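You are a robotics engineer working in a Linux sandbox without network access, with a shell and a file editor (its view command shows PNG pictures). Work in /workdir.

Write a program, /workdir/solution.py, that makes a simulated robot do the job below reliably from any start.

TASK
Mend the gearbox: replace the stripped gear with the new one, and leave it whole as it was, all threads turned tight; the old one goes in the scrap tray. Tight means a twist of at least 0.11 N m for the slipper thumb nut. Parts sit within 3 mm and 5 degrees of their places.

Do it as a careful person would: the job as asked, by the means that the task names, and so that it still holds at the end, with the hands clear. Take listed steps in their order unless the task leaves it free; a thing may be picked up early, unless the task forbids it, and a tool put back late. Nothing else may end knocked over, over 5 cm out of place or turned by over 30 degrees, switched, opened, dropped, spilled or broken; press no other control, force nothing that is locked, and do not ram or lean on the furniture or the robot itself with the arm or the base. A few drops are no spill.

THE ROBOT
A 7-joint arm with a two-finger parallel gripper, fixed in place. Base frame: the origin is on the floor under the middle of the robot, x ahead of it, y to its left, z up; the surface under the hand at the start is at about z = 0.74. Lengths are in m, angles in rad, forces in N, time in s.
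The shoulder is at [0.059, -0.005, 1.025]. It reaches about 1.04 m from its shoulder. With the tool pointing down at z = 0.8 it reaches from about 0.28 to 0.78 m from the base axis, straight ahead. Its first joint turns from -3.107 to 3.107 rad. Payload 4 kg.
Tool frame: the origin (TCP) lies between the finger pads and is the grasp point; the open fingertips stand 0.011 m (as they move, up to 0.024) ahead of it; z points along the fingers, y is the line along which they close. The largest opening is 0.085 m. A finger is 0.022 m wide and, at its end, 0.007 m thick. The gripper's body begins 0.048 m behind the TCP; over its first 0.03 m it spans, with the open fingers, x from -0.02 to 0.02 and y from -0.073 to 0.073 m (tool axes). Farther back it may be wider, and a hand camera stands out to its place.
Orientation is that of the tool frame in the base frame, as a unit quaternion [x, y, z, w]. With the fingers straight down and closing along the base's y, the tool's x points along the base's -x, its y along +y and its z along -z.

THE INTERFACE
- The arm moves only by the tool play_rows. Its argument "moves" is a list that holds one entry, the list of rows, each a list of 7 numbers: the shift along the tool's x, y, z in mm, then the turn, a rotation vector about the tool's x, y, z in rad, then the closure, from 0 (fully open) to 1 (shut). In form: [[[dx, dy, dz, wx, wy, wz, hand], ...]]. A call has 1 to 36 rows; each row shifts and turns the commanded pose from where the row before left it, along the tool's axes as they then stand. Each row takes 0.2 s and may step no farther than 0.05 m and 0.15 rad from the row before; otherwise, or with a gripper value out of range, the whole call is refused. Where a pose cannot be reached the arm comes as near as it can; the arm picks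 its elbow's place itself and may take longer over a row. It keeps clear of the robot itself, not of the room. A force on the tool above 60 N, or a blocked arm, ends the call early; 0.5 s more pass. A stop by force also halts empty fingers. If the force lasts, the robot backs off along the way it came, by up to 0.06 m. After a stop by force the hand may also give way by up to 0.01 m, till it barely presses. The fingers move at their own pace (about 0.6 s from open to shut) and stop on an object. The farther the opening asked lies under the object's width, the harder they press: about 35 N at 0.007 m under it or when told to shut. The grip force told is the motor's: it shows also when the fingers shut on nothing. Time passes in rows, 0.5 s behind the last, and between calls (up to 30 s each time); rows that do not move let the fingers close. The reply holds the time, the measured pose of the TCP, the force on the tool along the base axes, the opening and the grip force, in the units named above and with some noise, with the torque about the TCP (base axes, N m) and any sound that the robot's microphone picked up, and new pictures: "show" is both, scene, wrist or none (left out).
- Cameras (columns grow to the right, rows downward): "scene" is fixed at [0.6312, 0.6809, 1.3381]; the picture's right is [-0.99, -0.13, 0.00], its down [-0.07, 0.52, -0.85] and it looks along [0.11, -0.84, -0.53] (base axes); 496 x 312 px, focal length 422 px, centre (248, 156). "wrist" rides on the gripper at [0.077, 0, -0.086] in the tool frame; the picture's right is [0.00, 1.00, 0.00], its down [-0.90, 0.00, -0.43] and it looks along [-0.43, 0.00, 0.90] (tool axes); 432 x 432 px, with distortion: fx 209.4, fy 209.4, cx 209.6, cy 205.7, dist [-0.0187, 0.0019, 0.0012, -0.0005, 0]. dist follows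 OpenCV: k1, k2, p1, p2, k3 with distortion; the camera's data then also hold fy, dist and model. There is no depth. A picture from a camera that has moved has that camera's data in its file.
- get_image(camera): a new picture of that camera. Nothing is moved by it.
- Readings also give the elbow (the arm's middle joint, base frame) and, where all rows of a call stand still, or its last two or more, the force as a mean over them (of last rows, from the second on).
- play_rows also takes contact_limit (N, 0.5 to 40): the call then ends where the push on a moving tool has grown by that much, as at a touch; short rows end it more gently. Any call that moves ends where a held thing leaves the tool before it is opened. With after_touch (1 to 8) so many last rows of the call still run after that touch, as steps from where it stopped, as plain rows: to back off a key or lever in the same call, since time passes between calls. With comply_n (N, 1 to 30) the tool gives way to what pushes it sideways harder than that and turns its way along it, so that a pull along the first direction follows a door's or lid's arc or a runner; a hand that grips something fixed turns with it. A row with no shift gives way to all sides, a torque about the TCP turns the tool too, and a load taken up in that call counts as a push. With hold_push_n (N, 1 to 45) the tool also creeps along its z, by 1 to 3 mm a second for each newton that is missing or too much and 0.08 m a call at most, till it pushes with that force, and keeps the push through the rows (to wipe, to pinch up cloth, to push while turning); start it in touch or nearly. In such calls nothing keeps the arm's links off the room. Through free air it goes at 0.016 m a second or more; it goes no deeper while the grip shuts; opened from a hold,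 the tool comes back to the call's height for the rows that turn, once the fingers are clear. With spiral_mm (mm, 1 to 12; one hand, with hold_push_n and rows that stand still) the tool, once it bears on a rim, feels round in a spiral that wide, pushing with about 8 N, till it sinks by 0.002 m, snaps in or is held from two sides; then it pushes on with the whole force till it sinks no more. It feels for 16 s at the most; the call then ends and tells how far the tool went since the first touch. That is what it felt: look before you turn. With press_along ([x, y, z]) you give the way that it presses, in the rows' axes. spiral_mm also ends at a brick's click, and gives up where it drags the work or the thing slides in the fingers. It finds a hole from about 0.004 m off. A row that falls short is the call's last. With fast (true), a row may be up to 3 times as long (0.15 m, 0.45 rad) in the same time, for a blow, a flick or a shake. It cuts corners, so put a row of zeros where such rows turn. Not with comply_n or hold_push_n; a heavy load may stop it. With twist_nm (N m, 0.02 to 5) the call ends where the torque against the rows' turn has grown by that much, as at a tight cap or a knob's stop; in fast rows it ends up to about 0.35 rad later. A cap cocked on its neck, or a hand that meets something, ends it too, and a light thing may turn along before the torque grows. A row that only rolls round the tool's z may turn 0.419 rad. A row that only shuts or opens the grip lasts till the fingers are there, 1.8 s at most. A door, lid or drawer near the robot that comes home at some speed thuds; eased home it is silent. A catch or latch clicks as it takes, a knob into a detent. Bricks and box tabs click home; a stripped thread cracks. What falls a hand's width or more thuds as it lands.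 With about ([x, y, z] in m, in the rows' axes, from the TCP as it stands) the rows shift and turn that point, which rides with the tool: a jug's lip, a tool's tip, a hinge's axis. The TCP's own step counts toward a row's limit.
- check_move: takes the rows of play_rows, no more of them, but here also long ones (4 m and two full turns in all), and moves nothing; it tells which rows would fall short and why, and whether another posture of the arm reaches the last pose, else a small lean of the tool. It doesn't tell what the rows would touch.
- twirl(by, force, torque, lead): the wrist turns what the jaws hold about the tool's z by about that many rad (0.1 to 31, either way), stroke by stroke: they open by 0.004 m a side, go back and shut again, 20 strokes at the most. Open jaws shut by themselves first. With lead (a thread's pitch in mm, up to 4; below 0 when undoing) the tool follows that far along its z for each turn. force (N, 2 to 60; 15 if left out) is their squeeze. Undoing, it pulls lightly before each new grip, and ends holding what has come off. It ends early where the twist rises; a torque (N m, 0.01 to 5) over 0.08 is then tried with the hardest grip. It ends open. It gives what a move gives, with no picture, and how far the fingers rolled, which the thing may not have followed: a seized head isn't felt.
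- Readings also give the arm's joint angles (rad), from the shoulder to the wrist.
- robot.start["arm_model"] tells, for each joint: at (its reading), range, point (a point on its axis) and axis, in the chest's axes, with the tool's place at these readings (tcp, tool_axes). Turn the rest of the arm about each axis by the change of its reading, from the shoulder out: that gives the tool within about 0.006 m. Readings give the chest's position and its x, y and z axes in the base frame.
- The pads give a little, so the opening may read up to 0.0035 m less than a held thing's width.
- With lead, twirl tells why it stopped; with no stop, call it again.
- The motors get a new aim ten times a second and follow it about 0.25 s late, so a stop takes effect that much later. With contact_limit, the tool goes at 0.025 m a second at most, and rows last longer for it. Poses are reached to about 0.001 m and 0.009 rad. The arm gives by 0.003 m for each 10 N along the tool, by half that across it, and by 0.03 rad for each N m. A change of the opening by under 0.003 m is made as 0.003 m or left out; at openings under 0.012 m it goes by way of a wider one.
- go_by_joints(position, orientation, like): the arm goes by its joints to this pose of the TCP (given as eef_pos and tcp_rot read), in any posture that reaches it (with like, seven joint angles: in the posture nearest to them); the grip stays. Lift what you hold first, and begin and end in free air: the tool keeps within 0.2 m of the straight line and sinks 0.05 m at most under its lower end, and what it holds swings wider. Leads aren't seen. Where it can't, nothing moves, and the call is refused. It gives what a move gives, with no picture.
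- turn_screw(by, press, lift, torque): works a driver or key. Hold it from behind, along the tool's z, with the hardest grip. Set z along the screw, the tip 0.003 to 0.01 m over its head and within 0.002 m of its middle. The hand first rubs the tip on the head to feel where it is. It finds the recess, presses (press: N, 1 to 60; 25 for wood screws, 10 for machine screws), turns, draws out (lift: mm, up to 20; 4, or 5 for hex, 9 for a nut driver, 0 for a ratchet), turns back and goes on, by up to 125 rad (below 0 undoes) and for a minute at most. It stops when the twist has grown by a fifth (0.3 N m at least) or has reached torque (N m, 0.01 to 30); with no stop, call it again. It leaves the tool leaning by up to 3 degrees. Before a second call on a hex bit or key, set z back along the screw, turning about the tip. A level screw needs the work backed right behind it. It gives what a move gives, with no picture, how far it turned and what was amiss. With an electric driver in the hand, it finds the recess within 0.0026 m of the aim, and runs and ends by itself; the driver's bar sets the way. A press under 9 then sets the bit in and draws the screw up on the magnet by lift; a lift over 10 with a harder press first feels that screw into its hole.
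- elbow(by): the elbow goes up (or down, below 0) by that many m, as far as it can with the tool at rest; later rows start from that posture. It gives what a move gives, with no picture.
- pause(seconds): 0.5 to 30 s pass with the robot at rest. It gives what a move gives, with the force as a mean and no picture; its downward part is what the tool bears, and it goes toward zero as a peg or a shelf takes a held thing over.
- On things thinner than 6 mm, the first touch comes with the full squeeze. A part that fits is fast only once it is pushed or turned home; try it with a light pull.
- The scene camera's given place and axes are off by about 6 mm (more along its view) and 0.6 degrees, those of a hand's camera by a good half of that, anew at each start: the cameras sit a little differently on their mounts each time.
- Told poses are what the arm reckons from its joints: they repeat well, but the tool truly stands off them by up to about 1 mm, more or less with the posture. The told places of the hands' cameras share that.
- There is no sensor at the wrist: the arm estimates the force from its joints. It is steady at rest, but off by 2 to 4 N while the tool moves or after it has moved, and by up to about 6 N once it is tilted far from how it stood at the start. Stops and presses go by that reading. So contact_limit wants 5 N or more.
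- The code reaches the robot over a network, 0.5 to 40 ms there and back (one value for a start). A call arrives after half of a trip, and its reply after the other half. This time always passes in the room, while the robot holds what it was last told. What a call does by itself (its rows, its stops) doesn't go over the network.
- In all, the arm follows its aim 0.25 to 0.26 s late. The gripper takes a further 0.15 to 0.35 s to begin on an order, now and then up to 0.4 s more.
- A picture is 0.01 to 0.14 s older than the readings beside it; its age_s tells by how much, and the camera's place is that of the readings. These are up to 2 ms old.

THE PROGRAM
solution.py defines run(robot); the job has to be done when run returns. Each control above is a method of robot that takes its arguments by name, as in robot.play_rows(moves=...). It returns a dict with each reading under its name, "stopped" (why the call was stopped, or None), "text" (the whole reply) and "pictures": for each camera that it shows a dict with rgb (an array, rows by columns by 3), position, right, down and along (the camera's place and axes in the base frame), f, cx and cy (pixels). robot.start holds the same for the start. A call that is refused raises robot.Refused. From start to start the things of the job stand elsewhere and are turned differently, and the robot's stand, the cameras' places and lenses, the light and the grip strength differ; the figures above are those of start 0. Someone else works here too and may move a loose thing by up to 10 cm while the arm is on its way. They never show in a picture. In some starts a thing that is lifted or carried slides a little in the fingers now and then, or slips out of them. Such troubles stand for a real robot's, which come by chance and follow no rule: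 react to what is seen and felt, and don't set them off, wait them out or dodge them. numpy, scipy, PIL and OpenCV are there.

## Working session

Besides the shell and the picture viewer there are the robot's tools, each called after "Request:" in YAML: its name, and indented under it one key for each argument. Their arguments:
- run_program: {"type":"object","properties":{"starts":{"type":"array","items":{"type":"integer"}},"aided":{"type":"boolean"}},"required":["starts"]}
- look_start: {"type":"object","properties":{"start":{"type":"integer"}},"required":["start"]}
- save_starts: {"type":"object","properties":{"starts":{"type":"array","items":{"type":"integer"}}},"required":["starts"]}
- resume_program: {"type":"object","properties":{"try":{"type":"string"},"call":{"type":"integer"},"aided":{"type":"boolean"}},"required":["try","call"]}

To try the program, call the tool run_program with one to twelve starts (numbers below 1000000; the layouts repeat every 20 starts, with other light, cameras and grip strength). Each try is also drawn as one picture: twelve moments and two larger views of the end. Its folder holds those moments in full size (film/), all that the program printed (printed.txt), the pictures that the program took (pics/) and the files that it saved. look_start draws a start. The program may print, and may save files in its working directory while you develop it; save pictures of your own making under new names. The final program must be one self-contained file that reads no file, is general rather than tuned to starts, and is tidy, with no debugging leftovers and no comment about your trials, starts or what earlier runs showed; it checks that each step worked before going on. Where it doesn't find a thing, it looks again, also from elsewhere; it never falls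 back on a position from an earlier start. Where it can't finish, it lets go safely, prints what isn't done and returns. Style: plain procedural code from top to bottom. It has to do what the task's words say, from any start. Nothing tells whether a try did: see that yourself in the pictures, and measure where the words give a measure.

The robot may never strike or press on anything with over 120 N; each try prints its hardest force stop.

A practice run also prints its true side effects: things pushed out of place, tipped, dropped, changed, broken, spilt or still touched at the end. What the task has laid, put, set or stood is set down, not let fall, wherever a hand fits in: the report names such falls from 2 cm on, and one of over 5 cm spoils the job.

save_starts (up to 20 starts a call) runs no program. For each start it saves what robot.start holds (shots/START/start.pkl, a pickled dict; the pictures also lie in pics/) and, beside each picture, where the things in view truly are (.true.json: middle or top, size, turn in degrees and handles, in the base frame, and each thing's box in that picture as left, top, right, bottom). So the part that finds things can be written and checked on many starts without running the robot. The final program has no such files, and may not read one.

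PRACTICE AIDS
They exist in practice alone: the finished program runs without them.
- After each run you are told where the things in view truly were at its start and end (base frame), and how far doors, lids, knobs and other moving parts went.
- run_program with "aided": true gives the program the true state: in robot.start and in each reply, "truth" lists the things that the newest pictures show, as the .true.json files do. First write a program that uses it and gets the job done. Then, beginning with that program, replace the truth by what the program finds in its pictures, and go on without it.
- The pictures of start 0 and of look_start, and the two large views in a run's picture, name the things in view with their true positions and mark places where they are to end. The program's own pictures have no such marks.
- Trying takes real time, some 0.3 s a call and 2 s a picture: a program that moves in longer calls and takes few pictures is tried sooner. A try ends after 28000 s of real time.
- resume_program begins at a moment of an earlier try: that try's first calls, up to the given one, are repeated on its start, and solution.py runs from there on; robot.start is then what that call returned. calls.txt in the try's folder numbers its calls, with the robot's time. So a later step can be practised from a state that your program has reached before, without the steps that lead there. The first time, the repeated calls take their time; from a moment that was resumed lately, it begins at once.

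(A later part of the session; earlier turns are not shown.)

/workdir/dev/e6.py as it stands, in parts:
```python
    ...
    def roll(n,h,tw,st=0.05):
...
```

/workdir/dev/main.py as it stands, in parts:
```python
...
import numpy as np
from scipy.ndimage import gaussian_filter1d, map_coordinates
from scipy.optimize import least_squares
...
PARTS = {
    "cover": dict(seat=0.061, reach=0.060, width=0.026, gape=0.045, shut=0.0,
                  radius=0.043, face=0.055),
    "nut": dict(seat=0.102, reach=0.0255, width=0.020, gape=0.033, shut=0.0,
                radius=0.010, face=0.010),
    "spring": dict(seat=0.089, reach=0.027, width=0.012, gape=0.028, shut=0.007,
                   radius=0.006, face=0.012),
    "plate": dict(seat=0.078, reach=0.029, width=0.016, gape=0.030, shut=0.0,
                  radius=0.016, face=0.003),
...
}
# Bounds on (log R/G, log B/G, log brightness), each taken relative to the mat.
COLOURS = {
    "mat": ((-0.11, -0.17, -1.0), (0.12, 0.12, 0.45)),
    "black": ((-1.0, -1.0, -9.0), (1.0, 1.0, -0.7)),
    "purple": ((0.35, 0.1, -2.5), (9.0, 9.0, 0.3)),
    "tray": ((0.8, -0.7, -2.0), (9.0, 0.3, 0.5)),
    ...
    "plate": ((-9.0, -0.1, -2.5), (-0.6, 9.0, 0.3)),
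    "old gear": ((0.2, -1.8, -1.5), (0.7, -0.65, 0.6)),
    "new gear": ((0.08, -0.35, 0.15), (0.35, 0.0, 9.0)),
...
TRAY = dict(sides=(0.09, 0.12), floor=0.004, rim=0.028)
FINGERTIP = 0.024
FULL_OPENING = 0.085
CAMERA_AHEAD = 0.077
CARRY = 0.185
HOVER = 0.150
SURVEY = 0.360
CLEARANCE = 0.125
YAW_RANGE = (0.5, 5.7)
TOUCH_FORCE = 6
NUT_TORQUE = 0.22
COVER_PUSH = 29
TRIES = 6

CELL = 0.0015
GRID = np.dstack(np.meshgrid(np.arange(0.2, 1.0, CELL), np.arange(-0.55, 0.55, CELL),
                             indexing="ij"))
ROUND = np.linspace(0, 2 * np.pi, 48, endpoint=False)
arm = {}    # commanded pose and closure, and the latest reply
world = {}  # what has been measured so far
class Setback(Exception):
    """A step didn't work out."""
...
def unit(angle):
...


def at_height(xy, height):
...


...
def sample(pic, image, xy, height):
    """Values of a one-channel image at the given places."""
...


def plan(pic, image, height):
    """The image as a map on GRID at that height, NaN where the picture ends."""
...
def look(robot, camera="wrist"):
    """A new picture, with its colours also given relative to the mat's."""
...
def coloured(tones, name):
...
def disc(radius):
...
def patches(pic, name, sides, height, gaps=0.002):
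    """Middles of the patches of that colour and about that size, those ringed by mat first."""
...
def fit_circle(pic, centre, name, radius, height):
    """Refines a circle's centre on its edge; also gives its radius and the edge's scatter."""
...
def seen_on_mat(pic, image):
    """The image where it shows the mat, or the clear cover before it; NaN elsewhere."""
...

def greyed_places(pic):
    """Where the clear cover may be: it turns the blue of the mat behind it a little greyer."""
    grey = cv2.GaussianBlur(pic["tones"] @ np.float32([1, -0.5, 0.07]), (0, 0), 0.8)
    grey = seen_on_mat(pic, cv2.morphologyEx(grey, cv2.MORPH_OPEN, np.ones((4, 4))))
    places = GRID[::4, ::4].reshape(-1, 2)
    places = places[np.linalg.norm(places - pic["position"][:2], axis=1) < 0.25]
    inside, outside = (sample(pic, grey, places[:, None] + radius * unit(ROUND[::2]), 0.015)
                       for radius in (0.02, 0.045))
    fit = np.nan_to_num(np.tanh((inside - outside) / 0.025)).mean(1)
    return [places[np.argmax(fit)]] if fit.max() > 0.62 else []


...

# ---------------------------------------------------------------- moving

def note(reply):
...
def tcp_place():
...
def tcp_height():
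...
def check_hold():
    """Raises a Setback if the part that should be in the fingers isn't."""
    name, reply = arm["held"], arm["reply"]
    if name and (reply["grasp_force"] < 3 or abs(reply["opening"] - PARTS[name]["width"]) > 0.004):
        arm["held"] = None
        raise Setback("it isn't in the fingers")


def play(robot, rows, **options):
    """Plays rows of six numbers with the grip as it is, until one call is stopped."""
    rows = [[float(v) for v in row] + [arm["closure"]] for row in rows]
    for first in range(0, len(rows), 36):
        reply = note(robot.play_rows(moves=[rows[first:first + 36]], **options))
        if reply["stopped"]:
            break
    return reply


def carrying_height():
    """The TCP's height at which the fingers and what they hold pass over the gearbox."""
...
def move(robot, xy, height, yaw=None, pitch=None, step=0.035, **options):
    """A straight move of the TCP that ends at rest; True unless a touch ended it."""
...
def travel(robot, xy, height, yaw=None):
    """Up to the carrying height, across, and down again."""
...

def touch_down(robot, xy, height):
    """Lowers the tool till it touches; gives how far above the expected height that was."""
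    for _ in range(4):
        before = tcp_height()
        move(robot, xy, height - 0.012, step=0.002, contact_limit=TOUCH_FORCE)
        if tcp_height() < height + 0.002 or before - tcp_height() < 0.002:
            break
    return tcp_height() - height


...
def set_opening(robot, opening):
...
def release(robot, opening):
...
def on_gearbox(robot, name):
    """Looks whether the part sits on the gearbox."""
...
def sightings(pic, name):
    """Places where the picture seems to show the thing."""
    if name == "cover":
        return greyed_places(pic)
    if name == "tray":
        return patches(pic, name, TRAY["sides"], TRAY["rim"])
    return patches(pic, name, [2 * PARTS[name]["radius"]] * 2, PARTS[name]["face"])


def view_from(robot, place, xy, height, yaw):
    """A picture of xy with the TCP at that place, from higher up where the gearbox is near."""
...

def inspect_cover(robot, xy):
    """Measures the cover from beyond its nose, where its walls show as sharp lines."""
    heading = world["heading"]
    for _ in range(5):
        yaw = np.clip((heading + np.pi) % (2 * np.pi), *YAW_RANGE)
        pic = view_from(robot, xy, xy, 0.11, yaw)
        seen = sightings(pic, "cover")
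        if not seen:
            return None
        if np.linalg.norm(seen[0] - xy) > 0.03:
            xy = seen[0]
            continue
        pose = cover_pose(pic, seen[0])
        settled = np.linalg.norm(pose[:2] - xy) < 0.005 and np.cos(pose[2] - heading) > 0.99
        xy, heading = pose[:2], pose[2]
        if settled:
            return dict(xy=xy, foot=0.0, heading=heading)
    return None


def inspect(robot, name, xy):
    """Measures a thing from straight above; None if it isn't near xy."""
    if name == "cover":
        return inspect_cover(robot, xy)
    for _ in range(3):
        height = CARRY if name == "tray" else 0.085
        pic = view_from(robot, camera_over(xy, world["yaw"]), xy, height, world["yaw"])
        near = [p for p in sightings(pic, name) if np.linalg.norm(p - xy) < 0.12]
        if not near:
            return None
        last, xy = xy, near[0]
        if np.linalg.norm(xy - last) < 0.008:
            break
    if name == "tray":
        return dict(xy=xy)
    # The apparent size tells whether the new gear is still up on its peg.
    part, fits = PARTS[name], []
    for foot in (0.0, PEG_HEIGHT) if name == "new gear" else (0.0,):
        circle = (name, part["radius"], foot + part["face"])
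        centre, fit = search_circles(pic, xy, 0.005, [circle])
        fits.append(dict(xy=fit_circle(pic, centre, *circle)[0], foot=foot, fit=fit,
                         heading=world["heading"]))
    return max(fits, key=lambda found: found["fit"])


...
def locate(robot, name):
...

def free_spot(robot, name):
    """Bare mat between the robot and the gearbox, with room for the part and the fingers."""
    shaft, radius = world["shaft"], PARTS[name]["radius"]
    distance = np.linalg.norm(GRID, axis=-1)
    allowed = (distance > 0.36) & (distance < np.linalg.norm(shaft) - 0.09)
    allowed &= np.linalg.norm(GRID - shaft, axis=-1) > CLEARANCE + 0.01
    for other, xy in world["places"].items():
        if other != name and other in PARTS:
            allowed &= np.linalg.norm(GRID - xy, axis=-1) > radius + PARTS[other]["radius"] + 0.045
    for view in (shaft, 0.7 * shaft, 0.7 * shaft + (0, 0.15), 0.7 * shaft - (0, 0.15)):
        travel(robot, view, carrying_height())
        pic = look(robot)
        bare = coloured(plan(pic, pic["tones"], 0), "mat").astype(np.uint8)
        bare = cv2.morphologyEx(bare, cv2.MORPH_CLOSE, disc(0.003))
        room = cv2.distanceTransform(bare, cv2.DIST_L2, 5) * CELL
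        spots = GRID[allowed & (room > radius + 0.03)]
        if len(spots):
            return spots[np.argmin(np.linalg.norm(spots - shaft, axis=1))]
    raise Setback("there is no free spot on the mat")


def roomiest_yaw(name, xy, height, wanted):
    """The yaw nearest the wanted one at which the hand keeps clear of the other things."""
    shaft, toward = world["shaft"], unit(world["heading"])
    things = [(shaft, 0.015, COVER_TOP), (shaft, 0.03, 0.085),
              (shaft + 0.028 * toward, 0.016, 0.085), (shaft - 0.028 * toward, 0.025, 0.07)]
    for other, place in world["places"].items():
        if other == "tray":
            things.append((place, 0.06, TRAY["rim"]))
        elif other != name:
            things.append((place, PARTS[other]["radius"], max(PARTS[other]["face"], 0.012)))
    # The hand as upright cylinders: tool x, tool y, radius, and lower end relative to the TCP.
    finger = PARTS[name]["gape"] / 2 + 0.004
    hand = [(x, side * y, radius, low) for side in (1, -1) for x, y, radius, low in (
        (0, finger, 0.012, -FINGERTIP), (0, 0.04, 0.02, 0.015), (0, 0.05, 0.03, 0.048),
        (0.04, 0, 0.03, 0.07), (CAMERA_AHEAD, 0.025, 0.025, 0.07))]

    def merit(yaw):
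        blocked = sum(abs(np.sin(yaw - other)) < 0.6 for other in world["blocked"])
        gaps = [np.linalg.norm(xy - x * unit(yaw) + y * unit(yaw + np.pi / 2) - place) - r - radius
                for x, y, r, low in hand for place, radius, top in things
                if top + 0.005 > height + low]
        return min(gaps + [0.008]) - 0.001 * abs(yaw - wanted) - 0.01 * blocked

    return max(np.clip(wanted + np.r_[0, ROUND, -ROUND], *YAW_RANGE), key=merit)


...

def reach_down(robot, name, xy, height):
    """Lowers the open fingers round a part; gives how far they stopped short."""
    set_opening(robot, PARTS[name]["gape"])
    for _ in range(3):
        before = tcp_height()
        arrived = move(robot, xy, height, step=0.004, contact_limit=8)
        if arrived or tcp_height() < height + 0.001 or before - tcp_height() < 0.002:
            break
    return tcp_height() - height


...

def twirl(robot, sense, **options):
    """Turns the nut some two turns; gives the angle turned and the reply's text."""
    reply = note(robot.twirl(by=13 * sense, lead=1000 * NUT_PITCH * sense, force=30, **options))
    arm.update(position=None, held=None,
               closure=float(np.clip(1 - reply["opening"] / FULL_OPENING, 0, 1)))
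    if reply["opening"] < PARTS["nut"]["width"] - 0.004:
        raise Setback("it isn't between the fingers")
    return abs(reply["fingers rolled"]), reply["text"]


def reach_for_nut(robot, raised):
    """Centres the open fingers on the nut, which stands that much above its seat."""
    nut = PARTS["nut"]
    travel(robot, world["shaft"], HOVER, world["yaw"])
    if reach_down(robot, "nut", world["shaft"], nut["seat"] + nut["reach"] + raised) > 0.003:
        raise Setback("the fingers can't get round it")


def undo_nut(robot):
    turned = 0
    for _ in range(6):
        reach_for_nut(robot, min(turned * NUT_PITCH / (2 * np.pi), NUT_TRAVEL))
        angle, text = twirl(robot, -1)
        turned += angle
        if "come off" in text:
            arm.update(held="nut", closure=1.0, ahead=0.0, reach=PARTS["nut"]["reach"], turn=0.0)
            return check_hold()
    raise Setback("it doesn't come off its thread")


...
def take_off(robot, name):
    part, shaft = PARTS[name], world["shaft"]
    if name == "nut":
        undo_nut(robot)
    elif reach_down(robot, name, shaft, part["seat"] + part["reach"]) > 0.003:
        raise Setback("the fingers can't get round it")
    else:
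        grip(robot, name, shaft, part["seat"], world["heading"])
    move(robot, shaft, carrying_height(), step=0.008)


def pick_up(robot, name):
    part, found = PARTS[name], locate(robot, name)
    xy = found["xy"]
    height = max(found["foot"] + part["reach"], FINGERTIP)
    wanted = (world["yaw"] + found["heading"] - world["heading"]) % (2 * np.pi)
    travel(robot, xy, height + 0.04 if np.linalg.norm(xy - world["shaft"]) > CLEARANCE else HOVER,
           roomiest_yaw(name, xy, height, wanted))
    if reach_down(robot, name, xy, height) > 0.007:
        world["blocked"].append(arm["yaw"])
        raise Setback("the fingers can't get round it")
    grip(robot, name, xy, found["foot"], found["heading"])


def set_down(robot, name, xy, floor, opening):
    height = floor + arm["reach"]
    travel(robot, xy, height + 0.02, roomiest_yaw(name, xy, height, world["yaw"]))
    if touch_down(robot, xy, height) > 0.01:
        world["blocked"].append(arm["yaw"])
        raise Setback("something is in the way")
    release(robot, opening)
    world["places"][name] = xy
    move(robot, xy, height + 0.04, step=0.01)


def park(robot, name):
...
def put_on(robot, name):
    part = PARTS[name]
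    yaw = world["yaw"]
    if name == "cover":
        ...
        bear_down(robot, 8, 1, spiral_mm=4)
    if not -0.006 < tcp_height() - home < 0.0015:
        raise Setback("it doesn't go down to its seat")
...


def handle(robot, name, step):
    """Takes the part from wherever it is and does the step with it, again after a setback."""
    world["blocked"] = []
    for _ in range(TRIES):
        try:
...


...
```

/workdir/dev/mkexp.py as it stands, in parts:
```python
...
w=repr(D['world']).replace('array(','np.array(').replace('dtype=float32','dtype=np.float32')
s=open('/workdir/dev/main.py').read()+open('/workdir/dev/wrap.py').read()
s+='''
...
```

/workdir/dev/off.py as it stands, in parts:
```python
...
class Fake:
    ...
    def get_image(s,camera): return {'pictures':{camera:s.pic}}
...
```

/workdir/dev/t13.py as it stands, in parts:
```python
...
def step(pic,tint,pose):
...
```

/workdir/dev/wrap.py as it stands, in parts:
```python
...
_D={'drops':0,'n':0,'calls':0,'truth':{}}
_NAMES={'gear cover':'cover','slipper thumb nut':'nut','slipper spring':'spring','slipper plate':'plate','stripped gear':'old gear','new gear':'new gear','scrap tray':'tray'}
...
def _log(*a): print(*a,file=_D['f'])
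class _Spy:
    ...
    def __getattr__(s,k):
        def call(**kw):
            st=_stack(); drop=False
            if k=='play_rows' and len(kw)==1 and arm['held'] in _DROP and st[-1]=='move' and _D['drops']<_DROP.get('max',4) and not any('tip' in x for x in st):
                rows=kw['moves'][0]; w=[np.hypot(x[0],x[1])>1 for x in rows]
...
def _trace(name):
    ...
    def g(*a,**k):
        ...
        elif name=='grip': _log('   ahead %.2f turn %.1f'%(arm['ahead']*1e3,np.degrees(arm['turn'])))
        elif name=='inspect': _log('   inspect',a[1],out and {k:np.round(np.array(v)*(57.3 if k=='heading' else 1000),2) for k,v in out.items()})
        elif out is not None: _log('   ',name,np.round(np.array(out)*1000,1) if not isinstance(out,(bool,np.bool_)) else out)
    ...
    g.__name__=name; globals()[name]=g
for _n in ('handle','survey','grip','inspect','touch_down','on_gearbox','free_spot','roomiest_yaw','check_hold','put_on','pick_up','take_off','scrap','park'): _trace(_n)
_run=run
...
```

View /workdir/m1.png

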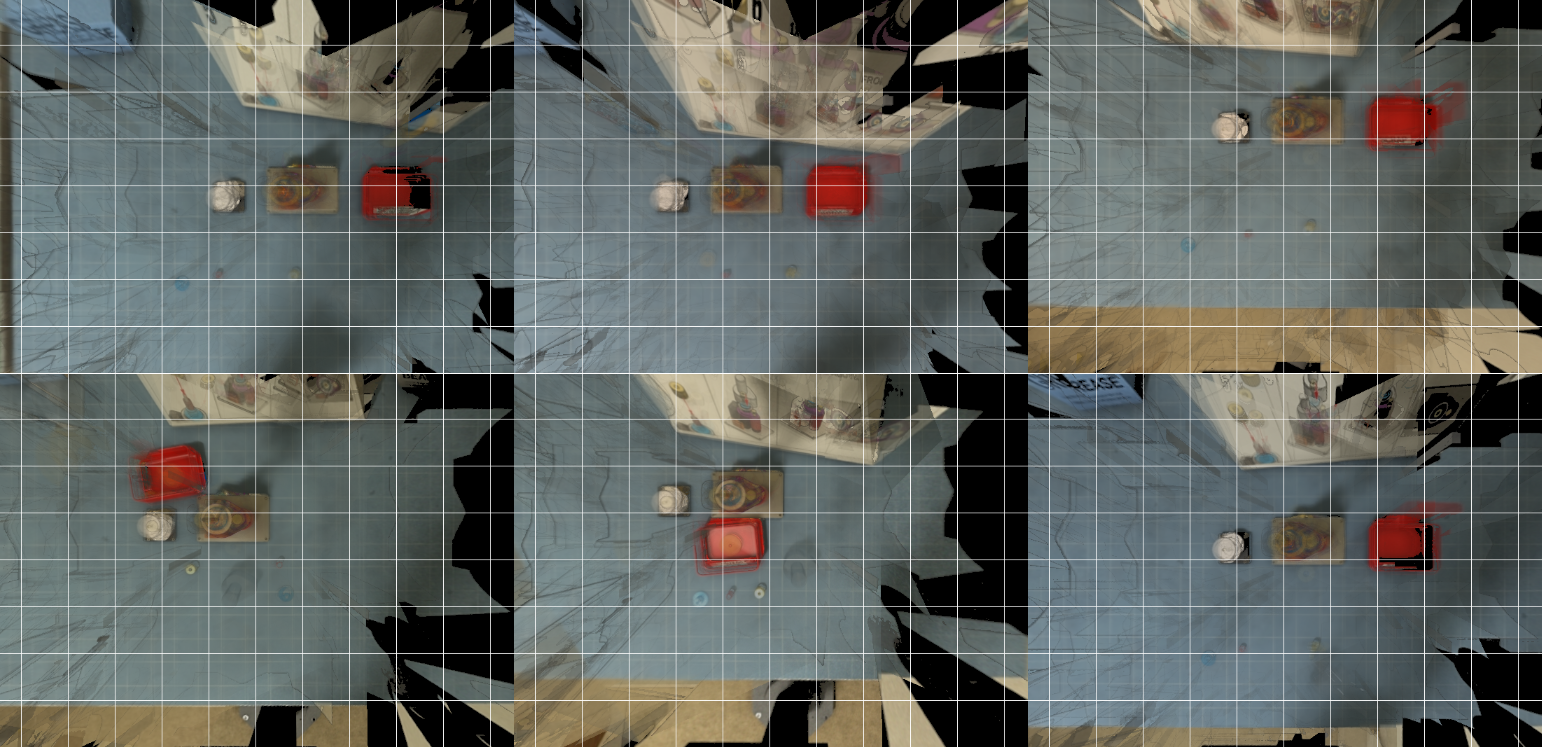

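```bash
cd /workdir; python3 - <<'E'
s=open('dev/main.py').read()
def rep(a,b,n=1):
    global s
    assert s.count(a)==n,(s.count(a),a)
    s=s.replace(a,b)
rep('''from scipy.ndimage import gaussian_filter1d, map_coordinates''','''from scipy.ndimage import gaussian_filter1d, map_coordinates''')
rep('''"plate": dict(seat=0.078, reach=0.029, width=0.016, gape=0.030,''','''"plate": dict(seat=0.078, reach=0.029, width=0.016, gape=0.044,''')
rep('''# Bounds on (log R/G''','''# Parts that can land off their foot. shape: cylinders (x, radius, bottom, top), the first of
# which the fingers then take; rests: how they can lie, as tilt and spin; tip: what rights them.
FALLS = {
    "cover": dict(shape=[(0, 0.012, 0.043, 0.054), (0, 0.012, 0.022, 0.043),
                         (0, 0.026, 0.001, 0.023), (0.017, 0.017, 0.001, 0.023),
                         (0.0335, 0.009, 0.001, 0.023)],
                  rests=[(2.0, spin) for spin in (-2.1, -1.03, 1.03, 2.1, np.pi)], tip=2.0),
    "nut": dict(shape=[(0, 0.010, 0, 0.010)], rests=[(np.pi / 2, 0)], tip=np.pi / 2),
    "spring": dict(shape=[(0, 0.006, 0, 0.013)], rests=[(np.pi / 2, 0)], tip=1.4),
    "plate": dict(shape=[(0, 0.016, 0, 0.003), (0, 0.008, 0.003, 0.011)], rests=[(np.pi, 0)],
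                  tip=2.0),
}
# Bounds on (log R/G''')
rep('''    "black": ((-1.0, -1.0, -9.0), (1.0, 1.0, -0.7)),
''','')
rep('''    "old gear": ((0.2, -1.8''','''    "underside": ((0.2, -0.8, -0.3), (0.5, -0.3, 0.6)),
    "old gear": ((0.2, -1.8''')
rep('''FINGERTIP = 0.024
''','''FINGERTIP = 0.024
FINGER_WIDTH = 0.022
''')
rep('''TOUCH_FORCE = 6
''','''FLAT_PITCH = 1.3
TOUCH_FORCE = 6
''')
rep('TRIES = 6','TRIES = 8')
rep('''def greyed_places(pic):
    """Where the clear cover may be: it turns the blue of the mat behind it a little greyer."""
    grey = cv2.GaussianBlur(pic["tones"] @ np.float32([1, -0.5, 0.07]), (0, 0), 0.8)
    grey = seen_on_mat(pic, cv2.morphologyEx(grey, cv2.MORPH_OPEN, np.ones((4, 4))))
''','''def greyness(pic):
    """The clear cover turns the blue of the mat behind it a little greyer."""
    grey = cv2.GaussianBlur(pic["tones"] @ np.float32([1, -0.5, 0.07]), (0, 0), 0.8)
    return seen_on_mat(pic, cv2.morphologyEx(grey, cv2.MORPH_OPEN, np.ones((4, 4))))


def greyed_places(pic):
    """Where the cover may be."""
    grey = greyness(pic)
''')
rep('''# ---------------------------------------------------------------- moving
''','''def rims(name, tilt, spin=np.pi):
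    """Points round the ends of each of a part's cylinders as it rests, the first over (0, 0)."""
    points = np.array([[(x + radius * np.cos(angle), radius * np.sin(angle), z)
                        for z in ends for angle in ROUND[::2]]
                       for x, radius, *ends in FALLS[name]["shape"]])
    points = points @ Rotation.from_euler("zy", [spin, tilt]).as_matrix().T
    return points - (*points[0, :, :2].mean(0), points[..., 2].min())


def resting_pose(pics, name, near):
    """The place, tilt and heading that best fit a part's silhouettes in several pictures."""
    cell, level, half = PARTS[name]["radius"] / 20, PARTS[name]["face"] / 2, 44
    steps = cell * np.arange(-half - 20, half + 21)
    maps = []
    for pic in pics:
        tint = (greyness(pic) / 0.02 if name == "cover"
                else np.linalg.norm(pic["tones"][..., :2], axis=-1) / 0.22)
        tint = sample(pic, tint, near + np.dstack(np.meshgrid(steps, steps)), level)
        maps.append(np.nan_to_num(np.tanh(1.5 * (tint - np.nanmedian(tint) - 1))))
    poses = []
    for tilt, spin in [(0, 0)] + FALLS[name]["rests"]:
        lying = rims(name, tilt, spin)
        for heading in ROUND:
            points, fit = lying @ Rotation.from_euler("z", heading).as_matrix().T, 0
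            for pic, seen in zip(pics, maps):
                eye = pic["position"] - at_height(near, 0)
                rays = (points - eye) * (level - eye[2]) / (points[..., 2:] - eye[2])
                shadow = np.zeros((2 * half + 1,) * 2, np.float32)
                for rim in np.int32(16 * ((eye + rays)[..., :2] / cell + half)):
                    cv2.fillConvexPoly(shadow, cv2.convexHull(rim), 1, shift=4)
                edge = shadow - cv2.GaussianBlur(shadow, (0, 0), 4)
                fit += cv2.matchTemplate(seen, edge / np.abs(edge).sum(), cv2.TM_CCORR) / len(pics)
            _, best, _, place = cv2.minMaxLoc(fit)
            poses.append(dict(xy=near + steps[np.add(place, half)], foot=0.0, tilt=tilt,
                              heading=heading, fit=best))
    return max(poses, key=lambda pose: pose["fit"])


# ---------------------------------------------------------------- moving
''')
rep('''    name, reply = arm["held"], arm["reply"]
    if name and (reply["grasp_force"] < 3 or abs(reply["opening"] - PARTS[name]["width"]) > 0.004):''','''    reply = arm["reply"]
    if arm["held"] and (reply["grasp_force"] < 3 or abs(reply["opening"] - arm["width"]) > 0.004):''')
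rep('''def touch_down(robot, xy, height):''','''def lower(robot, xy, height):
    """Lowers the tool to a height unless it meets something; gives how far it stopped short."""
    for _ in range(3):
        before = tcp_height()
        arrived = move(robot, xy, height, step=0.004, contact_limit=8)
        if arrived or tcp_height() < height + 0.001 or before - tcp_height() < 0.002:
            break
    return tcp_height() - height


def touch_down(robot, xy, height):''')
rep('''    return patches(pic, name, [2 * PARTS[name]["radius"]] * 2, PARTS[name]["face"])
''','''    colours = (name, "underside") if name == "plate" else (name,)
    return [xy for colour in colours
            for xy in patches(pic, colour, [2 * PARTS[name]["radius"]] * 2, PARTS[name]["face"])]
''')
rep('''def inspect_cover(robot, xy):''','''def how_it_lies(robot, name, xy):
    """Views a part from three sides to tell which way up it is; None if it is something else."""
    pics = [view_from(robot, xy + (0, aside), xy, 0.1, yaw)
            for aside, yaw in ((0.11, np.pi), (-0.11, np.pi), (0, 0.5))]
    pose = resting_pose(pics, name, xy)
    return pose if pose["fit"] > 0.35 else None


def inspect_cover(robot, xy):''')
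rep('''        settled = np.linalg.norm(pose[:2] - xy) < 0.005 and np.cos(pose[2] - heading) > 0.99
        xy, heading = pose[:2], pose[2]
        if settled:
            return dict(xy=xy, foot=0.0, heading=heading)
''','''        if np.linalg.norm(pose[:2] - xy) < 0.005 and np.cos(pose[2] - heading) > 0.99:
            return dict(xy=pose[:2], foot=0.0, tilt=0, heading=pose[2])
        found = how_it_lies(robot, "cover", seen[0])
        if not found or found["tilt"]:
            return found
        xy, heading = pose[:2], pose[2]
''')
rep('''        fits.append(dict(xy=fit_circle(pic, centre, *circle)[0], foot=foot, fit=fit,
                         heading=world["heading"]))
    return max(fits, key=lambda found: found["fit"])
''','''        centre, _, scatter = fit_circle(pic, centre, *circle)
        fits.append((fit, scatter, dict(xy=centre, foot=foot, tilt=0, heading=world["heading"])))
    fit, scatter, found = max(fits, key=lambda entry: entry[0])
    if name in FALLS and (fit < 0.8 or scatter > 0.0002):
        return how_it_lies(robot, name, xy)
    return found if fit > 0.6 else None
''')
a=s.index('def free_spot'); b=s.index('def roomiest_yaw')
s=s[:a]+'''def room_on_mat(robot, name):
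    """For each cell of GRID, how far a new picture shows the mat round it free for the part."""
    pic = look(robot)
    bare = coloured(plan(pic, pic["tones"], 0), "mat").astype(np.uint8)
    bare = cv2.morphologyEx(bare, cv2.MORPH_CLOSE, disc(0.003))
    for other, xy in world["places"].items():
        if other != name and other in PARTS:
            bare[np.linalg.norm(GRID - xy, axis=-1) < PARTS[other]["radius"] + 0.015] = 0
    return cv2.distanceTransform(bare, cv2.DIST_L2, 5) * CELL


def free_spot(robot, name):
    """Bare mat between the robot and the gearbox, with room for the part and the fingers."""
    shaft, distance = world["shaft"], np.linalg.norm(GRID, axis=-1)
    allowed = (distance > 0.36) & (distance < np.linalg.norm(shaft) - 0.09)
    allowed &= np.linalg.norm(GRID - shaft, axis=-1) > CLEARANCE + 0.01
    for view in (shaft, 0.7 * shaft, 0.7 * shaft + (0, 0.15), 0.7 * shaft - (0, 0.15)):
        travel(robot, view, carrying_height())
        spots = GRID[allowed & (room_on_mat(robot, name) > PARTS[name]["radius"] + 0.03)]
        if len(spots):
            return spots[np.argmin(np.linalg.norm(spots - shaft, axis=1))]
    raise Setback("there is no free spot on the mat")


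def free_lane(robot, name, xy):
    """A spot near xy, and a yaw at which the hand can lie almost flat over bare mat there."""
    for aside in (0.1, -0.1, 0.25, -0.25):
        travel(robot, np.array([0.42, aside]), SURVEY, np.pi)
        room, side = room_on_mat(robot, name), np.sign(aside)
        lane = np.min([np.roll(room, -int(side * along / CELL), axis=1)
                       for along in np.arange(-0.1, 0.31, 0.02)], axis=0)
        allowed = (np.linalg.norm(GRID, axis=-1) > 0.36) & (GRID[..., 0] > 0.3)
        allowed &= np.linalg.norm(GRID + (0, 0.3 * side), axis=-1) < 0.68
        spots = GRID[allowed & (lane > 0.07)]
        if len(spots):
            return spots[np.argmin(np.linalg.norm(spots - xy, axis=1))], np.pi - side * np.pi / 2
    raise Setback("there is no room to right it")


'''+s[b:]
rep('''def roomiest_yaw(name, xy, height, wanted):
    """The yaw nearest the wanted one at which the hand keeps clear of the other things."""''','''def roomiest_yaw(name, xy, height, wanted, turns=ROUND):
    """The wanted yaw, turned as little as keeps the hand clear of the other things."""''')
rep('''        return min(gaps + [0.008]) - 0.001 * abs(yaw - wanted) - 0.01 * blocked

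    return max(np.clip(wanted + np.r_[0, ROUND, -ROUND], *YAW_RANGE), key=merit)
''','''        return min(gaps + [0.008]) + 0.001 * np.cos(yaw - wanted) - 0.01 * blocked

    yaws = (wanted + turns) % (2 * np.pi)
    return max(yaws[(yaws > YAW_RANGE[0]) & (yaws < YAW_RANGE[1])], key=merit)
''')
a=s.index('def reach_down'); b=s.index('def twirl')
s=s[:a]+'''def reach_down(robot, name, xy, height, slack=0.003):
    """Lowers the open fingers round a part."""
    set_opening(robot, PARTS[name]["gape"])
    if lower(robot, xy, height) > slack:
        world["blocked"].append(arm["yaw"])
        raise Setback("the fingers can't get round it")


def grip(robot, name, xy, foot=0.0, heading=0.0, width=None):
    """Shuts on a part, and notes how it sits along and about the tool's axes."""
    set_opening(robot, PARTS[name]["shut"])
    arm.update(held=name, width=width or PARTS[name]["width"], reach=tcp_height() - foot,
               ahead=(xy - tcp_place()) @ unit(arm["yaw"]), turn=heading - arm["yaw"])
    check_hold()


'''+s[b:]
rep('''    if reach_down(robot, "nut", world["shaft"], nut["seat"] + nut["reach"] + raised) > 0.003:
        raise Setback("the fingers can't get round it")
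''','''    reach_down(robot, "nut", world["shaft"], nut["seat"] + nut["reach"] + raised)
''')
rep('''            arm.update(held="nut", closure=1.0, ahead=0.0, reach=PARTS["nut"]["reach"], turn=0.0)
''','''            arm.update(held="nut", width=PARTS["nut"]["width"], reach=PARTS["nut"]["reach"],
                       ahead=0.0, turn=0.0, closure=1.0)
''')
rep('''    elif reach_down(robot, name, shaft, part["seat"] + part["reach"]) > 0.003:
        raise Setback("the fingers can't get round it")
    else:
''','''    else:
        reach_down(robot, name, shaft, part["seat"] + part["reach"])
''')
a=s.index('def pick_up'); b=s.index('def set_down')
s=s[:a]+'''def approach(robot, name, xy, height, wanted, turns):
    """Brings the open fingers down round a part that lies on the mat."""
    crowded = np.linalg.norm(xy - world["shaft"]) < CLEARANCE
    travel(robot, xy, HOVER if crowded else height + max(0.04, PARTS[name]["face"]),
           roomiest_yaw(name, xy, height, wanted, turns))
    reach_down(robot, name, xy, height, slack=0.007)


def pad_height(pitch):
    """The TCP's height at which the pads' lowest corners just clear the mat."""
    return FINGERTIP * np.cos(pitch) + FINGER_WIDTH / 2 * abs(np.sin(pitch))


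def tip_over(robot, name, xy, tilt, yaw):
    """Grips a part with the hand leaning one way and sets it down with it flat the other way."""
    tip, width = FALLS[name]["tip"], 2 * FALLS[name]["shape"][0][1]
    pitch, swing = FLAT_PITCH - tip, PARTS[name]["face"] + 0.045
    before, after = (rims(name, angle)[0, :, 2].mean() for angle in (tilt, tilt - tip))
    offset = np.array([0.012 * np.sin(pitch), pad_height(pitch) - before])
    place = xy + offset[0] * unit(yaw)
    move(robot, tcp_place(), swing, step=0.01)
    move(robot, place, swing, yaw, pitch)
    reach_down(robot, name, place, pad_height(pitch))
    grip(robot, name, xy, width=width)
    move(robot, place, swing, step=0.008)
    offset = offset @ unit(np.array([0, np.pi / 2]) - tip)
    place = xy + offset[0] * unit(yaw)
    move(robot, place, swing, pitch=FLAT_PITCH)
    lower(robot, place, max(after + offset[1], pad_height(FLAT_PITCH)) + 0.001)
    release(robot, PARTS[name]["gape"])
    move(robot, place, swing, step=0.01)


def stand_up(robot, name, xy, tilt, heading):
    """Carries a fallen part as it lies to a free lane, and tips it back onto its foot there."""
    spot, yaw = free_lane(robot, name, xy)
    turns = ROUND if tilt == np.pi else np.array([0, np.pi])
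    approach(robot, name, xy, FINGERTIP, heading + np.pi, turns)
    grip(robot, name, xy, 0.0, heading, 2 * FALLS[name]["shape"][0][1])
    across = yaw if tilt == np.pi else (yaw + np.pi - arm["turn"]) % (2 * np.pi)
    set_down(robot, name, spot, 0, PARTS[name]["gape"], across)
    world["upside down"] = False
    while tilt > 1.2:
        tip_over(robot, name, spot, tilt, yaw)
        tilt -= FALLS[name]["tip"]


def pick_up(robot, name):
    found = locate(robot, name)
    if found["tilt"] or world["upside down"]:
        stand_up(robot, name, found["xy"], found["tilt"] or np.pi, found["heading"])
        found = locate(robot, name)
        if found["tilt"]:
            raise Setback("it has fallen over again")
    # The cover is gripped only in ways that the wrist can turn to the gearbox's heading.
    later = (world["yaw"] + ROUND) % (2 * np.pi)
    turns = ROUND[(later > YAW_RANGE[0]) & (later < YAW_RANGE[1])] if name == "cover" else ROUND
    approach(robot, name, found["xy"], max(found["foot"] + PARTS[name]["reach"], FINGERTIP),
             world["yaw"] + found["heading"] - world["heading"], turns)
    grip(robot, name, found["xy"], found["foot"], found["heading"])


'''+s[b:]
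rep('''def set_down(robot, name, xy, floor, opening):
    height = floor + arm["reach"]
    travel(robot, xy, height + 0.02, roomiest_yaw(name, xy, height, world["yaw"]))''','''def set_down(robot, name, xy, floor, opening, yaw=None):
    height = floor + arm["reach"]
    travel(robot, xy, height + 0.02, yaw or roomiest_yaw(name, xy, height, world["yaw"]))''')
rep('''    if not -0.006 < tcp_height() - home < 0.0015:''','''    if name == "nut" and tcp_height() < home - 0.003:
        world["upside down"] = True
        raise Setback("it slides over the thread, so it is upside down")
    if not -0.006 < tcp_height() - home < 0.0015:''')
rep('''    world["blocked"] = []
''','''    world.update({"blocked": [], "upside down": False})
''')
open('dev/main.py','w').write(s)
w=open('dev/wrap.py').read()
w=w.replace("for _n in ('handle',","for _n in ('how_it_lies','resting_pose','free_lane','lower','stand_up','tip_over','handle',")
w=w.replace("elif name=='inspect': _log('   inspect',a[1],out and {k:np.round(np.array(v)*(57.3 if k=='heading' else 1000),2) for k,v in out.items()})","elif name in('inspect','resting_pose','how_it_lies'):\n            if name!='how_it_lies': _log('   ',name,a[1],out and {k:np.round(np.array(v)*(57.3 if k in('heading','tilt') else 1000),1).tolist() for k,v in out.items()})\n        elif name=='free_lane': _log('   lane',out)")
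w=w.replace("not any('tip' in x for x in st)","'stand_up' not in st")
open('dev/wrap.py','w').write(w)
E
cat > dev/x6.py <<'E'
def truth(robot,name):
    for cam in ('wrist','scene'):
        t=[t for t in robot.get_image(camera=cam)['truth'] if 'centre' in t and _NAMES.get(t['name'])==name]
        if t: return t[0]
_handle=handle
def handle(robot,name,step):
    if step.__name__!='park': raise SystemError
    world.update({'blocked':[],'upside down':False}); _D['part']=name
    rng=_D['rng']
    try:
        y0=world['yaw']
        if name=='cover': world['yaw']=rng.uniform(.6,3.6)
        on_gearbox(robot,name); world['yaw']=y0; take_off(robot,name)
        xy=free_spot(robot,'cover'); xy=xy*max(.4,np.linalg.norm(xy)-.03)/np.linalg.norm(xy); yaw=np.arctan2(xy[1],xy[0])+np.pi/2+rng.uniform(-.6,.3)
        travel(robot,xy,0.15,yaw)
        move(robot,xy,0.15,pitch={'cover':rng.uniform(.3,1.3),'spring':rng.uniform(1.2,1.5),'nut':rng.uniform(1.3,1.5),'plate':1.7}[name])
        move(robot,xy,{'cover':rng.uniform(.08,.12),'plate':rng.uniform(.12,.14)}.get(name,rng.uniform(.08,.09)))
        release(robot,0.06); move(robot,xy,0.15)
    except Setback as e: print(name,'early',e)
    travel(robot,tcp_place(),.15,world['yaw'])
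    t=truth(robot,name); a=t and t['tilt']
    if name=='nut' and a==180: world['upside down']=True
    for k in range(3):
        try:
            if arm['held']: park(robot,name)
            pick_up(robot,name); t=truth(robot,name); print(name,a,'->',t and t['tilt'],end='; '); park(robot,name); break
        except Setback as e: print(name,a,e)
def _run(robot,_r=_run):
    try: _r(robot)
    except SystemError: pass
E
cat dev/main.py dev/wrap.py dev/x6.py > solution.py; python3 -c "import solution"; grep -h -A3 "put_on>bear_down {'hold_push_n': 6" runs/01[346]_*/log.txt | grep "hold_push_n': 6" | sed 's/.* p \[//; s/\].*//' | awk -F, '{print $3}' | sort | uniq -c
```

```text
      1  0.8689
      1  0.8706
      1  0.8715
      2  0.8716
      1  0.8717
      2  0.872
      1  0.8721
      1  0.8723
      1  0.8724
      1  0.8725
```

Request:
run_program:
  starts: [80,82]
  aided: true

```text
start 80: the program ran to its end; ended at 1363 s after 668 calls; force stops 0; side effects: none; picture: runs/022_start80/film.png
truly, at the start (base frame, m): new gear middle [0.725, 0.155, 0.761], turned -90.0 degrees; slipper plate middle [0.74, 0.0, 0.823], turned -90.0 degrees; slipper thumb nut middle [0.74, 0.0, 0.847], turned -90.0 degrees; gear cover middle [0.74, -0.008, 0.828], turned -90.0 degrees; stripped gear middle [0.74, 0.0, 0.815], turned -90.0 degrees; scrap tray top [0.73, -0.185, 0.744], turned -90.0 degrees
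truly, at the end (base frame, m): new gear middle [0.725, 0.155, 0.761], turned -90.0 degrees; slipper plate middle [0.641, 0.092, 0.745], turned 15.0 degrees; slipper spring middle [0.508, 0.078, 0.746], turned 14.0 degrees; gear cover middle [0.557, -0.13, 0.767], turned 176.0 degrees; stripped gear middle [0.74, 0.0, 0.815], turned -90.0 degrees; scrap tray top [0.73, -0.185, 0.744], turned -90.0 degrees; scrap tray middle [0.73, -0.185, 0.754], turned -90.0 degrees; leaflet middle [0.993, 0.03, 0.873], turned -107.0 degrees
cover 0 the cover wasn't found
cover 0 the cover wasn't found
cover 0 the cover wasn't found
nut early the move fell short (out of reach)
nut 1 -> 0; spring 90 it has fallen over again
spring 90 it isn't in the fingers
spring 90 it has fallen over again
plate 180 -> 0;

start 82: the program ran to its end; ended at 1007 s after 433 calls; force stops 0; side effects: none; picture: runs/022_start82/film.png
truly, at the start (base frame, m): new gear middle [0.575, 0.055, 0.761], turned -90.0 degrees; slipper plate middle [0.59, -0.1, 0.823], turned -90.0 degrees; slipper thumb nut middle [0.59, -0.1, 0.847], turned -90.0 degrees; gear cover middle [0.59, -0.108, 0.828], turned -90.0 degrees; stripped gear middle [0.59, -0.1, 0.815], turned -90.0 degrees; scrap tray top [0.58, -0.285, 0.744], turned -90.0 degrees
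truly, at the end (base frame, m): new gear middle [0.575, 0.055, 0.761], turned -90.0 degrees; slipper plate middle [0.396, -0.153, 0.745], turned 169.0 degrees; slipper spring middle [0.286, 0.232, 0.746], turned 10.0 degrees; slipper thumb nut middle [0.474, -0.169, 0.745], turned 45.0 degrees; gear cover middle [0.455, -0.082, 0.767], turned -116.0 degrees; stripped gear middle [0.59, -0.1, 0.815], turned -90.0 degrees; scrap tray top [0.58, -0.285, 0.744], turned -90.0 degrees; scrap tray middle [0.58, -0.285, 0.754], turned -90.0 degrees; leaflet middle [0.837, -0.196, 0.873], turned -97.0 degrees
cover 0 -> 1; nut 90 -> 179; spring 90 it has fallen over again
spring 90 it isn't in the fingers
spring 90 the move fell short (out of reach)
plate 157 -> 0;
```

```bash
cd /workdir; sed -n '/free_spot/,$p' runs/022_start80/log.txt | cut -c1-200 | sed -n 1,22p; echo ....; sed -n '/pic .*_spring/,$p' runs/022_start80/log.txt | grep -v "^    lower\|roomiest" | sed 's/pick_up>//; s/play_rows//; s/ F \[[^]]*\] Tz [-0-9.]*//' | cut -c1-190 | sed -n 12,75p
```

```text
#35 pic 011 wrist free_spot-room_on_mat_cover ['cover [0.74, -0.009, 0.89] -90.0 0']
    free_spot [611.  -95.5]
#41 play_rows release>set_opening  t 68.2 p [0.5806, -0.0916, 0.8257] F [1.9, 0.6, 1.7] Tz -0.06 o 0.0595 g 0.1 
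#44 go_by_joints travel>regain_pose>go_by_joints  t 72.3 p [0.5801, -0.0909, 0.89] F [0.7, -1.7, 0.8] Tz -0.03 o 0.0601 g 0.1 
#46 pic 012 wrist truth_cover ['cover [0.557, -0.13, 0.767] 176.0 0']
#50 pic 013 wrist locate-candidates_cover 
#54 pic 014 wrist inspect_cover-view_from_cover 
#58 pic 015 wrist how_it_lies-view_from_cover 
#62 pic 016 wrist how_it_lies-view_from_cover 
#66 pic 017 wrist how_it_lies-view_from_cover 
    resting_pose cover {'xy': [563.9, -132.6], 'foot': 0.0, 'tilt': 0.0, 'heading': 180.0, 'fit': 334.0}
    inspect cover None
#70 pic 018 wrist locate-candidates_cover 
#74 pic 019 wrist inspect_cover-view_from_cover 
#78 pic 020 wrist how_it_lies-view_from_cover 
#82 pic 021 wrist how_it_lies-view_from_cover 
#86 pic 022 wrist how_it_lies-view_from_cover 
    resting_pose cover {'xy': [563.9, -132.2], 'foot': 0.0, 'tilt': 0.0, 'heading': 180.0, 'fit': 338.1}
    inspect cover None
#90 pic 023 wrist locate-candidates_cover 
#94 pic 024 wrist locate-candidates_cover 
#98 pic 025 wrist inspect_cover-view_from_cover 
....
#401 pic 089 wrist locate-candidates_spring 
#402 pic 090 scene locate-candidates_spring 
#406 pic 091 wrist inspect-view_from_spring 
#410 pic 092 wrist how_it_lies-view_from_spring 
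#414 pic 093 wrist how_it_lies-view_from_spring 
#418 pic 094 wrist how_it_lies-view_from_spring 
    resting_pose spring {'xy': [587.2, 73.7], 'foot': 0.0, 'tilt': 90.0, 'heading': 82.5, 'fit': 385.0}
    inspect spring {'xy': [587.2, 73.7], 'foot': 0.0, 'tilt': 90.0, 'heading': 82.5, 'fit': 385.0}
#422 pic 095 wrist free_lane-room_on_mat_spring 
   lane (array([0.51, 0.06]), np.float64(1.5707963267948966))
#426  stand_up>approach>reach_down>set_opening  t 904.2 p [0.5863, 0.0736, 0.8042] o 0.0281 g 0.0 
#427  stand_up>approach>reach_down>lower>move {'contact_limit': 8} t 907.3 p [0.5864, 0.0741, 0.7642] o 0.0281 g 0.0 
#428  stand_up>grip>set_opening  t 908.4 p [0.5865, 0.0741, 0.7645] o 0.0125 g 22.4 
   ahead 0.31 turn -180.0
#432  stand_up>set_down>touch_down>move {'contact_limit': 6} t 924.2 p [0.5113, 0.0649, 0.7642] o 0.0125 g 21.5 ['touch']
    touch_down -0.3
#433  stand_up>set_down>release>set_opening  t 925.3 p [0.5113, 0.0649, 0.7642] o 0.0283 g 0.0 
#437  stand_up>tip_over>reach_down>set_opening  t 930.3 p [0.5111, 0.0637, 0.797] o 0.0283 g 0.0 
#438  stand_up>tip_over>reach_down>lower>move {'contact_limit': 8} t 933.0 p [0.5111, 0.0633, 0.7645] o 0.0283 g 0.1 
#439  stand_up>tip_over>grip>set_opening  t 934.7 p [0.5112, 0.0633, 0.7652] o 0.0125 g 22.5 
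   ahead 1.70 turn -90.0
#442  stand_up>tip_over>lower>move {'contact_limit': 8} t 944.9 p [0.5116, 0.0826, 0.7671] o 0.0125 g 22.9 ['touch']
#443  stand_up>tip_over>lower>move {'contact_limit': 8} t 946.0 p [0.5116, 0.0828, 0.7672] o 0.0125 g 22.7 ['touch']
#444  stand_up>tip_over>release>set_opening  t 947.1 p [0.5115, 0.083, 0.7676] o 0.0283 g 0.0 
#447 go_by_joints locate>inspect>view_from>travel>regain_pose>go_by_joints  t 955.7 p [0.5113, 0.0826, 0.8899] o 0.0283 g 0.0 
#451 pic 096 wrist inspect-view_from_spring ['spring [0.512, 0.077, 0.746] 0.0 90']
#455 pic 097 wrist inspect-view_from_spring 
#459 pic 098 wrist how_it_lies-view_from_spring 
#463 pic 099 wrist how_it_lies-view_from_spring 
#467 pic 100 wrist how_it_lies-view_from_spring 
    resting_pose spring {'xy': [511.6, 77.3], 'foot': 0.0, 'tilt': 90.0, 'heading': 97.5, 'fit': 380.6}
    inspect spring {'xy': [511.6, 77.3], 'foot': 0.0, 'tilt': 90.0, 'heading': 97.5, 'fit': 380.6}
   !! #467 pick_up it has fallen over again [0.5106, 0.0767, 0.8388] 0.0283 0.0 None []
#471 pic 101 wrist inspect-view_from_spring 
#475 pic 102 wrist how_it_lies-view_from_spring 
#479 pic 103 wrist how_it_lies-view_from_spring 
#483 pic 104 wrist how_it_lies-view_from_spring 
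    resting_pose spring {'xy': [511.6, 77.3], 'foot': 0.0, 'tilt': 90.0, 'heading': 97.5, 'fit': 393.5}
    inspect spring {'xy': [511.6, 77.3], 'foot': 0.0, 'tilt': 90.0, 'heading': 97.5, 'fit': 393.5}
#487 pic 105 wrist free_lane-room_on_mat_spring 
   lane (array([0.43, 0.08]), np.float64(1.5707963267948966))
#491  stand_up>approach>reach_down>set_opening  t 1033.0 p [0.5106, 0.0769, 0.8035] o 0.0283 g 0.1 
#492  stand_up>approach>reach_down>lower>move {'contact_limit': 8} t 1036.2 p [0.5105, 0.077, 0.7636] o 0.0283 g 0.1 
#493  stand_up>grip>set_opening  t 1037.3 p [0.5106, 0.0773, 0.7642] o 0.0068 g 0.1 
   !! #493 check_hold it isn't in the fingers [0.5106, 0.0773, 0.7642] 0.0068 0.1 None []
#497 pic 106 wrist inspect-view_from_spring ['spring [0.433, 0.057, 0.746] 110.0 90']
#501 pic 107 wrist inspect-view_from_spring 
#505 pic 108 wrist how_it_lies-view_from_spring 
#509 pic 109 wrist how_it_lies-view_from_spring 
#513 pic 110 wrist how_it_lies-view_from_spring 
    resting_pose spring {'xy': [432.6, 57.1], 'foot': 0.0, 'tilt': 90.0, 'heading': 22.5, 'fit': 429.7}
    inspect spring {'xy': [432.6, 57.1], 'foot': 0.0, 'tilt': 90.0, 'heading': 22.5, 'fit': 429.7}
#517 pic 111 wrist free_lane-room_on_mat_spring 
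   lane (array([0.51, 0.06]), np.float64(1.5707963267948966))
#521  stand_up>approach>reach_down>set_opening  t 1091.3 p [0.4307, 0.058, 0.8036] o 0.0281 g 0.1 
#522  stand_up>approach>reach_down>lower>move {'contact_limit': 8} t 1094.4 p [0.4308, 0.0578, 0.7641] o 0.0281 g 0.1 
#523  stand_up>grip>set_opening  t 1095.7 p [0.4311, 0.0574, 0.7643] o 0.0125 g 23.2 
   ahead -1.26 turn -180.0
#527  stand_up>set_down>touch_down>move {'contact_limit': 6} t 1109.6 p [0.5086, 0.0651, 0.7639] o 0.0125 g 22.9 ['touch']
    touch_down -0.4
#528  stand_up>set_down>release>set_opening  t 1110.7 p [0.5085, 0.0651, 0.7638] o 0.0283 g 0.1 
#532  stand_up>tip_over>reach_down>set_opening  t 1115.8 p [0.509, 0.0644, 0.7968] o 0.0283 g 0.0 
#533  stand_up>tip_over>reach_down>lower>move {'contact_limit': 8} t 1118.5 p [0.5094, 0.0637, 0.7651] o 0.0283 g 0.2 
#534  stand_up>tip_over>grip>set_opening  t 1119.6 p [0.5094, 0.0638, 0.7652] o 0.0125 g 22.6 
```

```bash
cd /workdir; cat > dev/x7.py <<'E'
def exp(robot):
    xy=np.array([.45,-.12])
    travel(robot,xy,.1,np.pi/2); set_opening(robot,.012)
    for p in (0,.6,.9,1.0,1.1,1.2,1.3,1.4,-.3,-.5,-.7,-.8,-.9):
        move(robot,xy,.07,pitch=p)
        for k in range(3):
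            b=tcp_height(); move(robot,xy,0.005,step=.002,contact_limit=6)
            if b-tcp_height()<.002: break
        R=Rotation.from_quat(arm['reply']['tcp_rot']).as_matrix()
        print(p,'h %.4f pad %.4f'%(tcp_height(),pad_height(p)),'pitch %.3f'%np.arccos(-R[2,2]),arm['reply']['contact_force'],arm['reply']['ft_torque'])
        move(robot,xy,.07,step=.01)
    move(robot,xy,.1,pitch=0)
E
python3 dev/mkexp.py 021_start62 10 dev/x7.py; grep -n "pic 010" runs/021_start62/log.txt | cut -c1-60
```

```text
18:#29 pic 010 wrist on_gearbox_cover 
```

Request:
resume_program:
  try: "021_start62"
  call: 29
  aided: true

```text
start 62: the program crashed; ended at 45 s after 0 calls; force stops 0; side effects: none; picture: runs/023_start62/film.png
truly, at the start (base frame, m): new gear middle [0.575, 0.055, 0.761], turned -90.0 degrees; slipper plate middle [0.59, -0.1, 0.823], turned -90.0 degrees; slipper thumb nut middle [0.59, -0.1, 0.847], turned -90.0 degrees; gear cover middle [0.59, -0.108, 0.828], turned -90.0 degrees; stripped gear middle [0.59, -0.1, 0.815], turned -90.0 degrees; scrap tray top [0.58, -0.285, 0.744], turned -90.0 degrees; scrap tray middle [0.58, -0.285, 0.754], turned -90.0 degrees
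truly, at the end (base frame, m): new gear middle [0.575, 0.055, 0.761], turned -90.0 degrees; slipper plate middle [0.59, -0.1, 0.823], turned -90.0 degrees; slipper spring middle [0.59, -0.1, 0.835], turned -90.0 degrees; slipper thumb nut middle [0.59, -0.1, 0.847], turned -90.0 degrees; gear cover middle [0.59, -0.108, 0.828], turned -90.0 degrees; stripped gear middle [0.59, -0.1, 0.815], turned -90.0 degrees; scrap tray top [0.58, -0.285, 0.744], turned -90.0 degrees; scrap tray middle [0.58, -0.285, 0.754], turned -90.0 degrees; leaflet middle [0.837, -0.196, 0.873], turned -97.0 degrees
Traceback (most recent call last):
  File "solution.py", line 1031, in run
    _D['rng']=np.random.default_rng(int(robot.start['pictures']['scene']['rgb'].sum())+_DROP.get('seed',0))
                                        ~~~~~~~~~~~~~~~~~~~~~~~^^^^^^^^^
KeyError: 'scene'
```

```bash
cd /workdir; sed -i "s/int(robot.start\['pictures'\]\['scene'\]\['rgb'\].sum())/int(sum(p['rgb'].sum() for p in list(robot.start['pictures'].values())[:1]))/" dev/wrap.py; python3 dev/mkexp.py 021_start62 10 dev/x7.py
```

```text
(no output)
```

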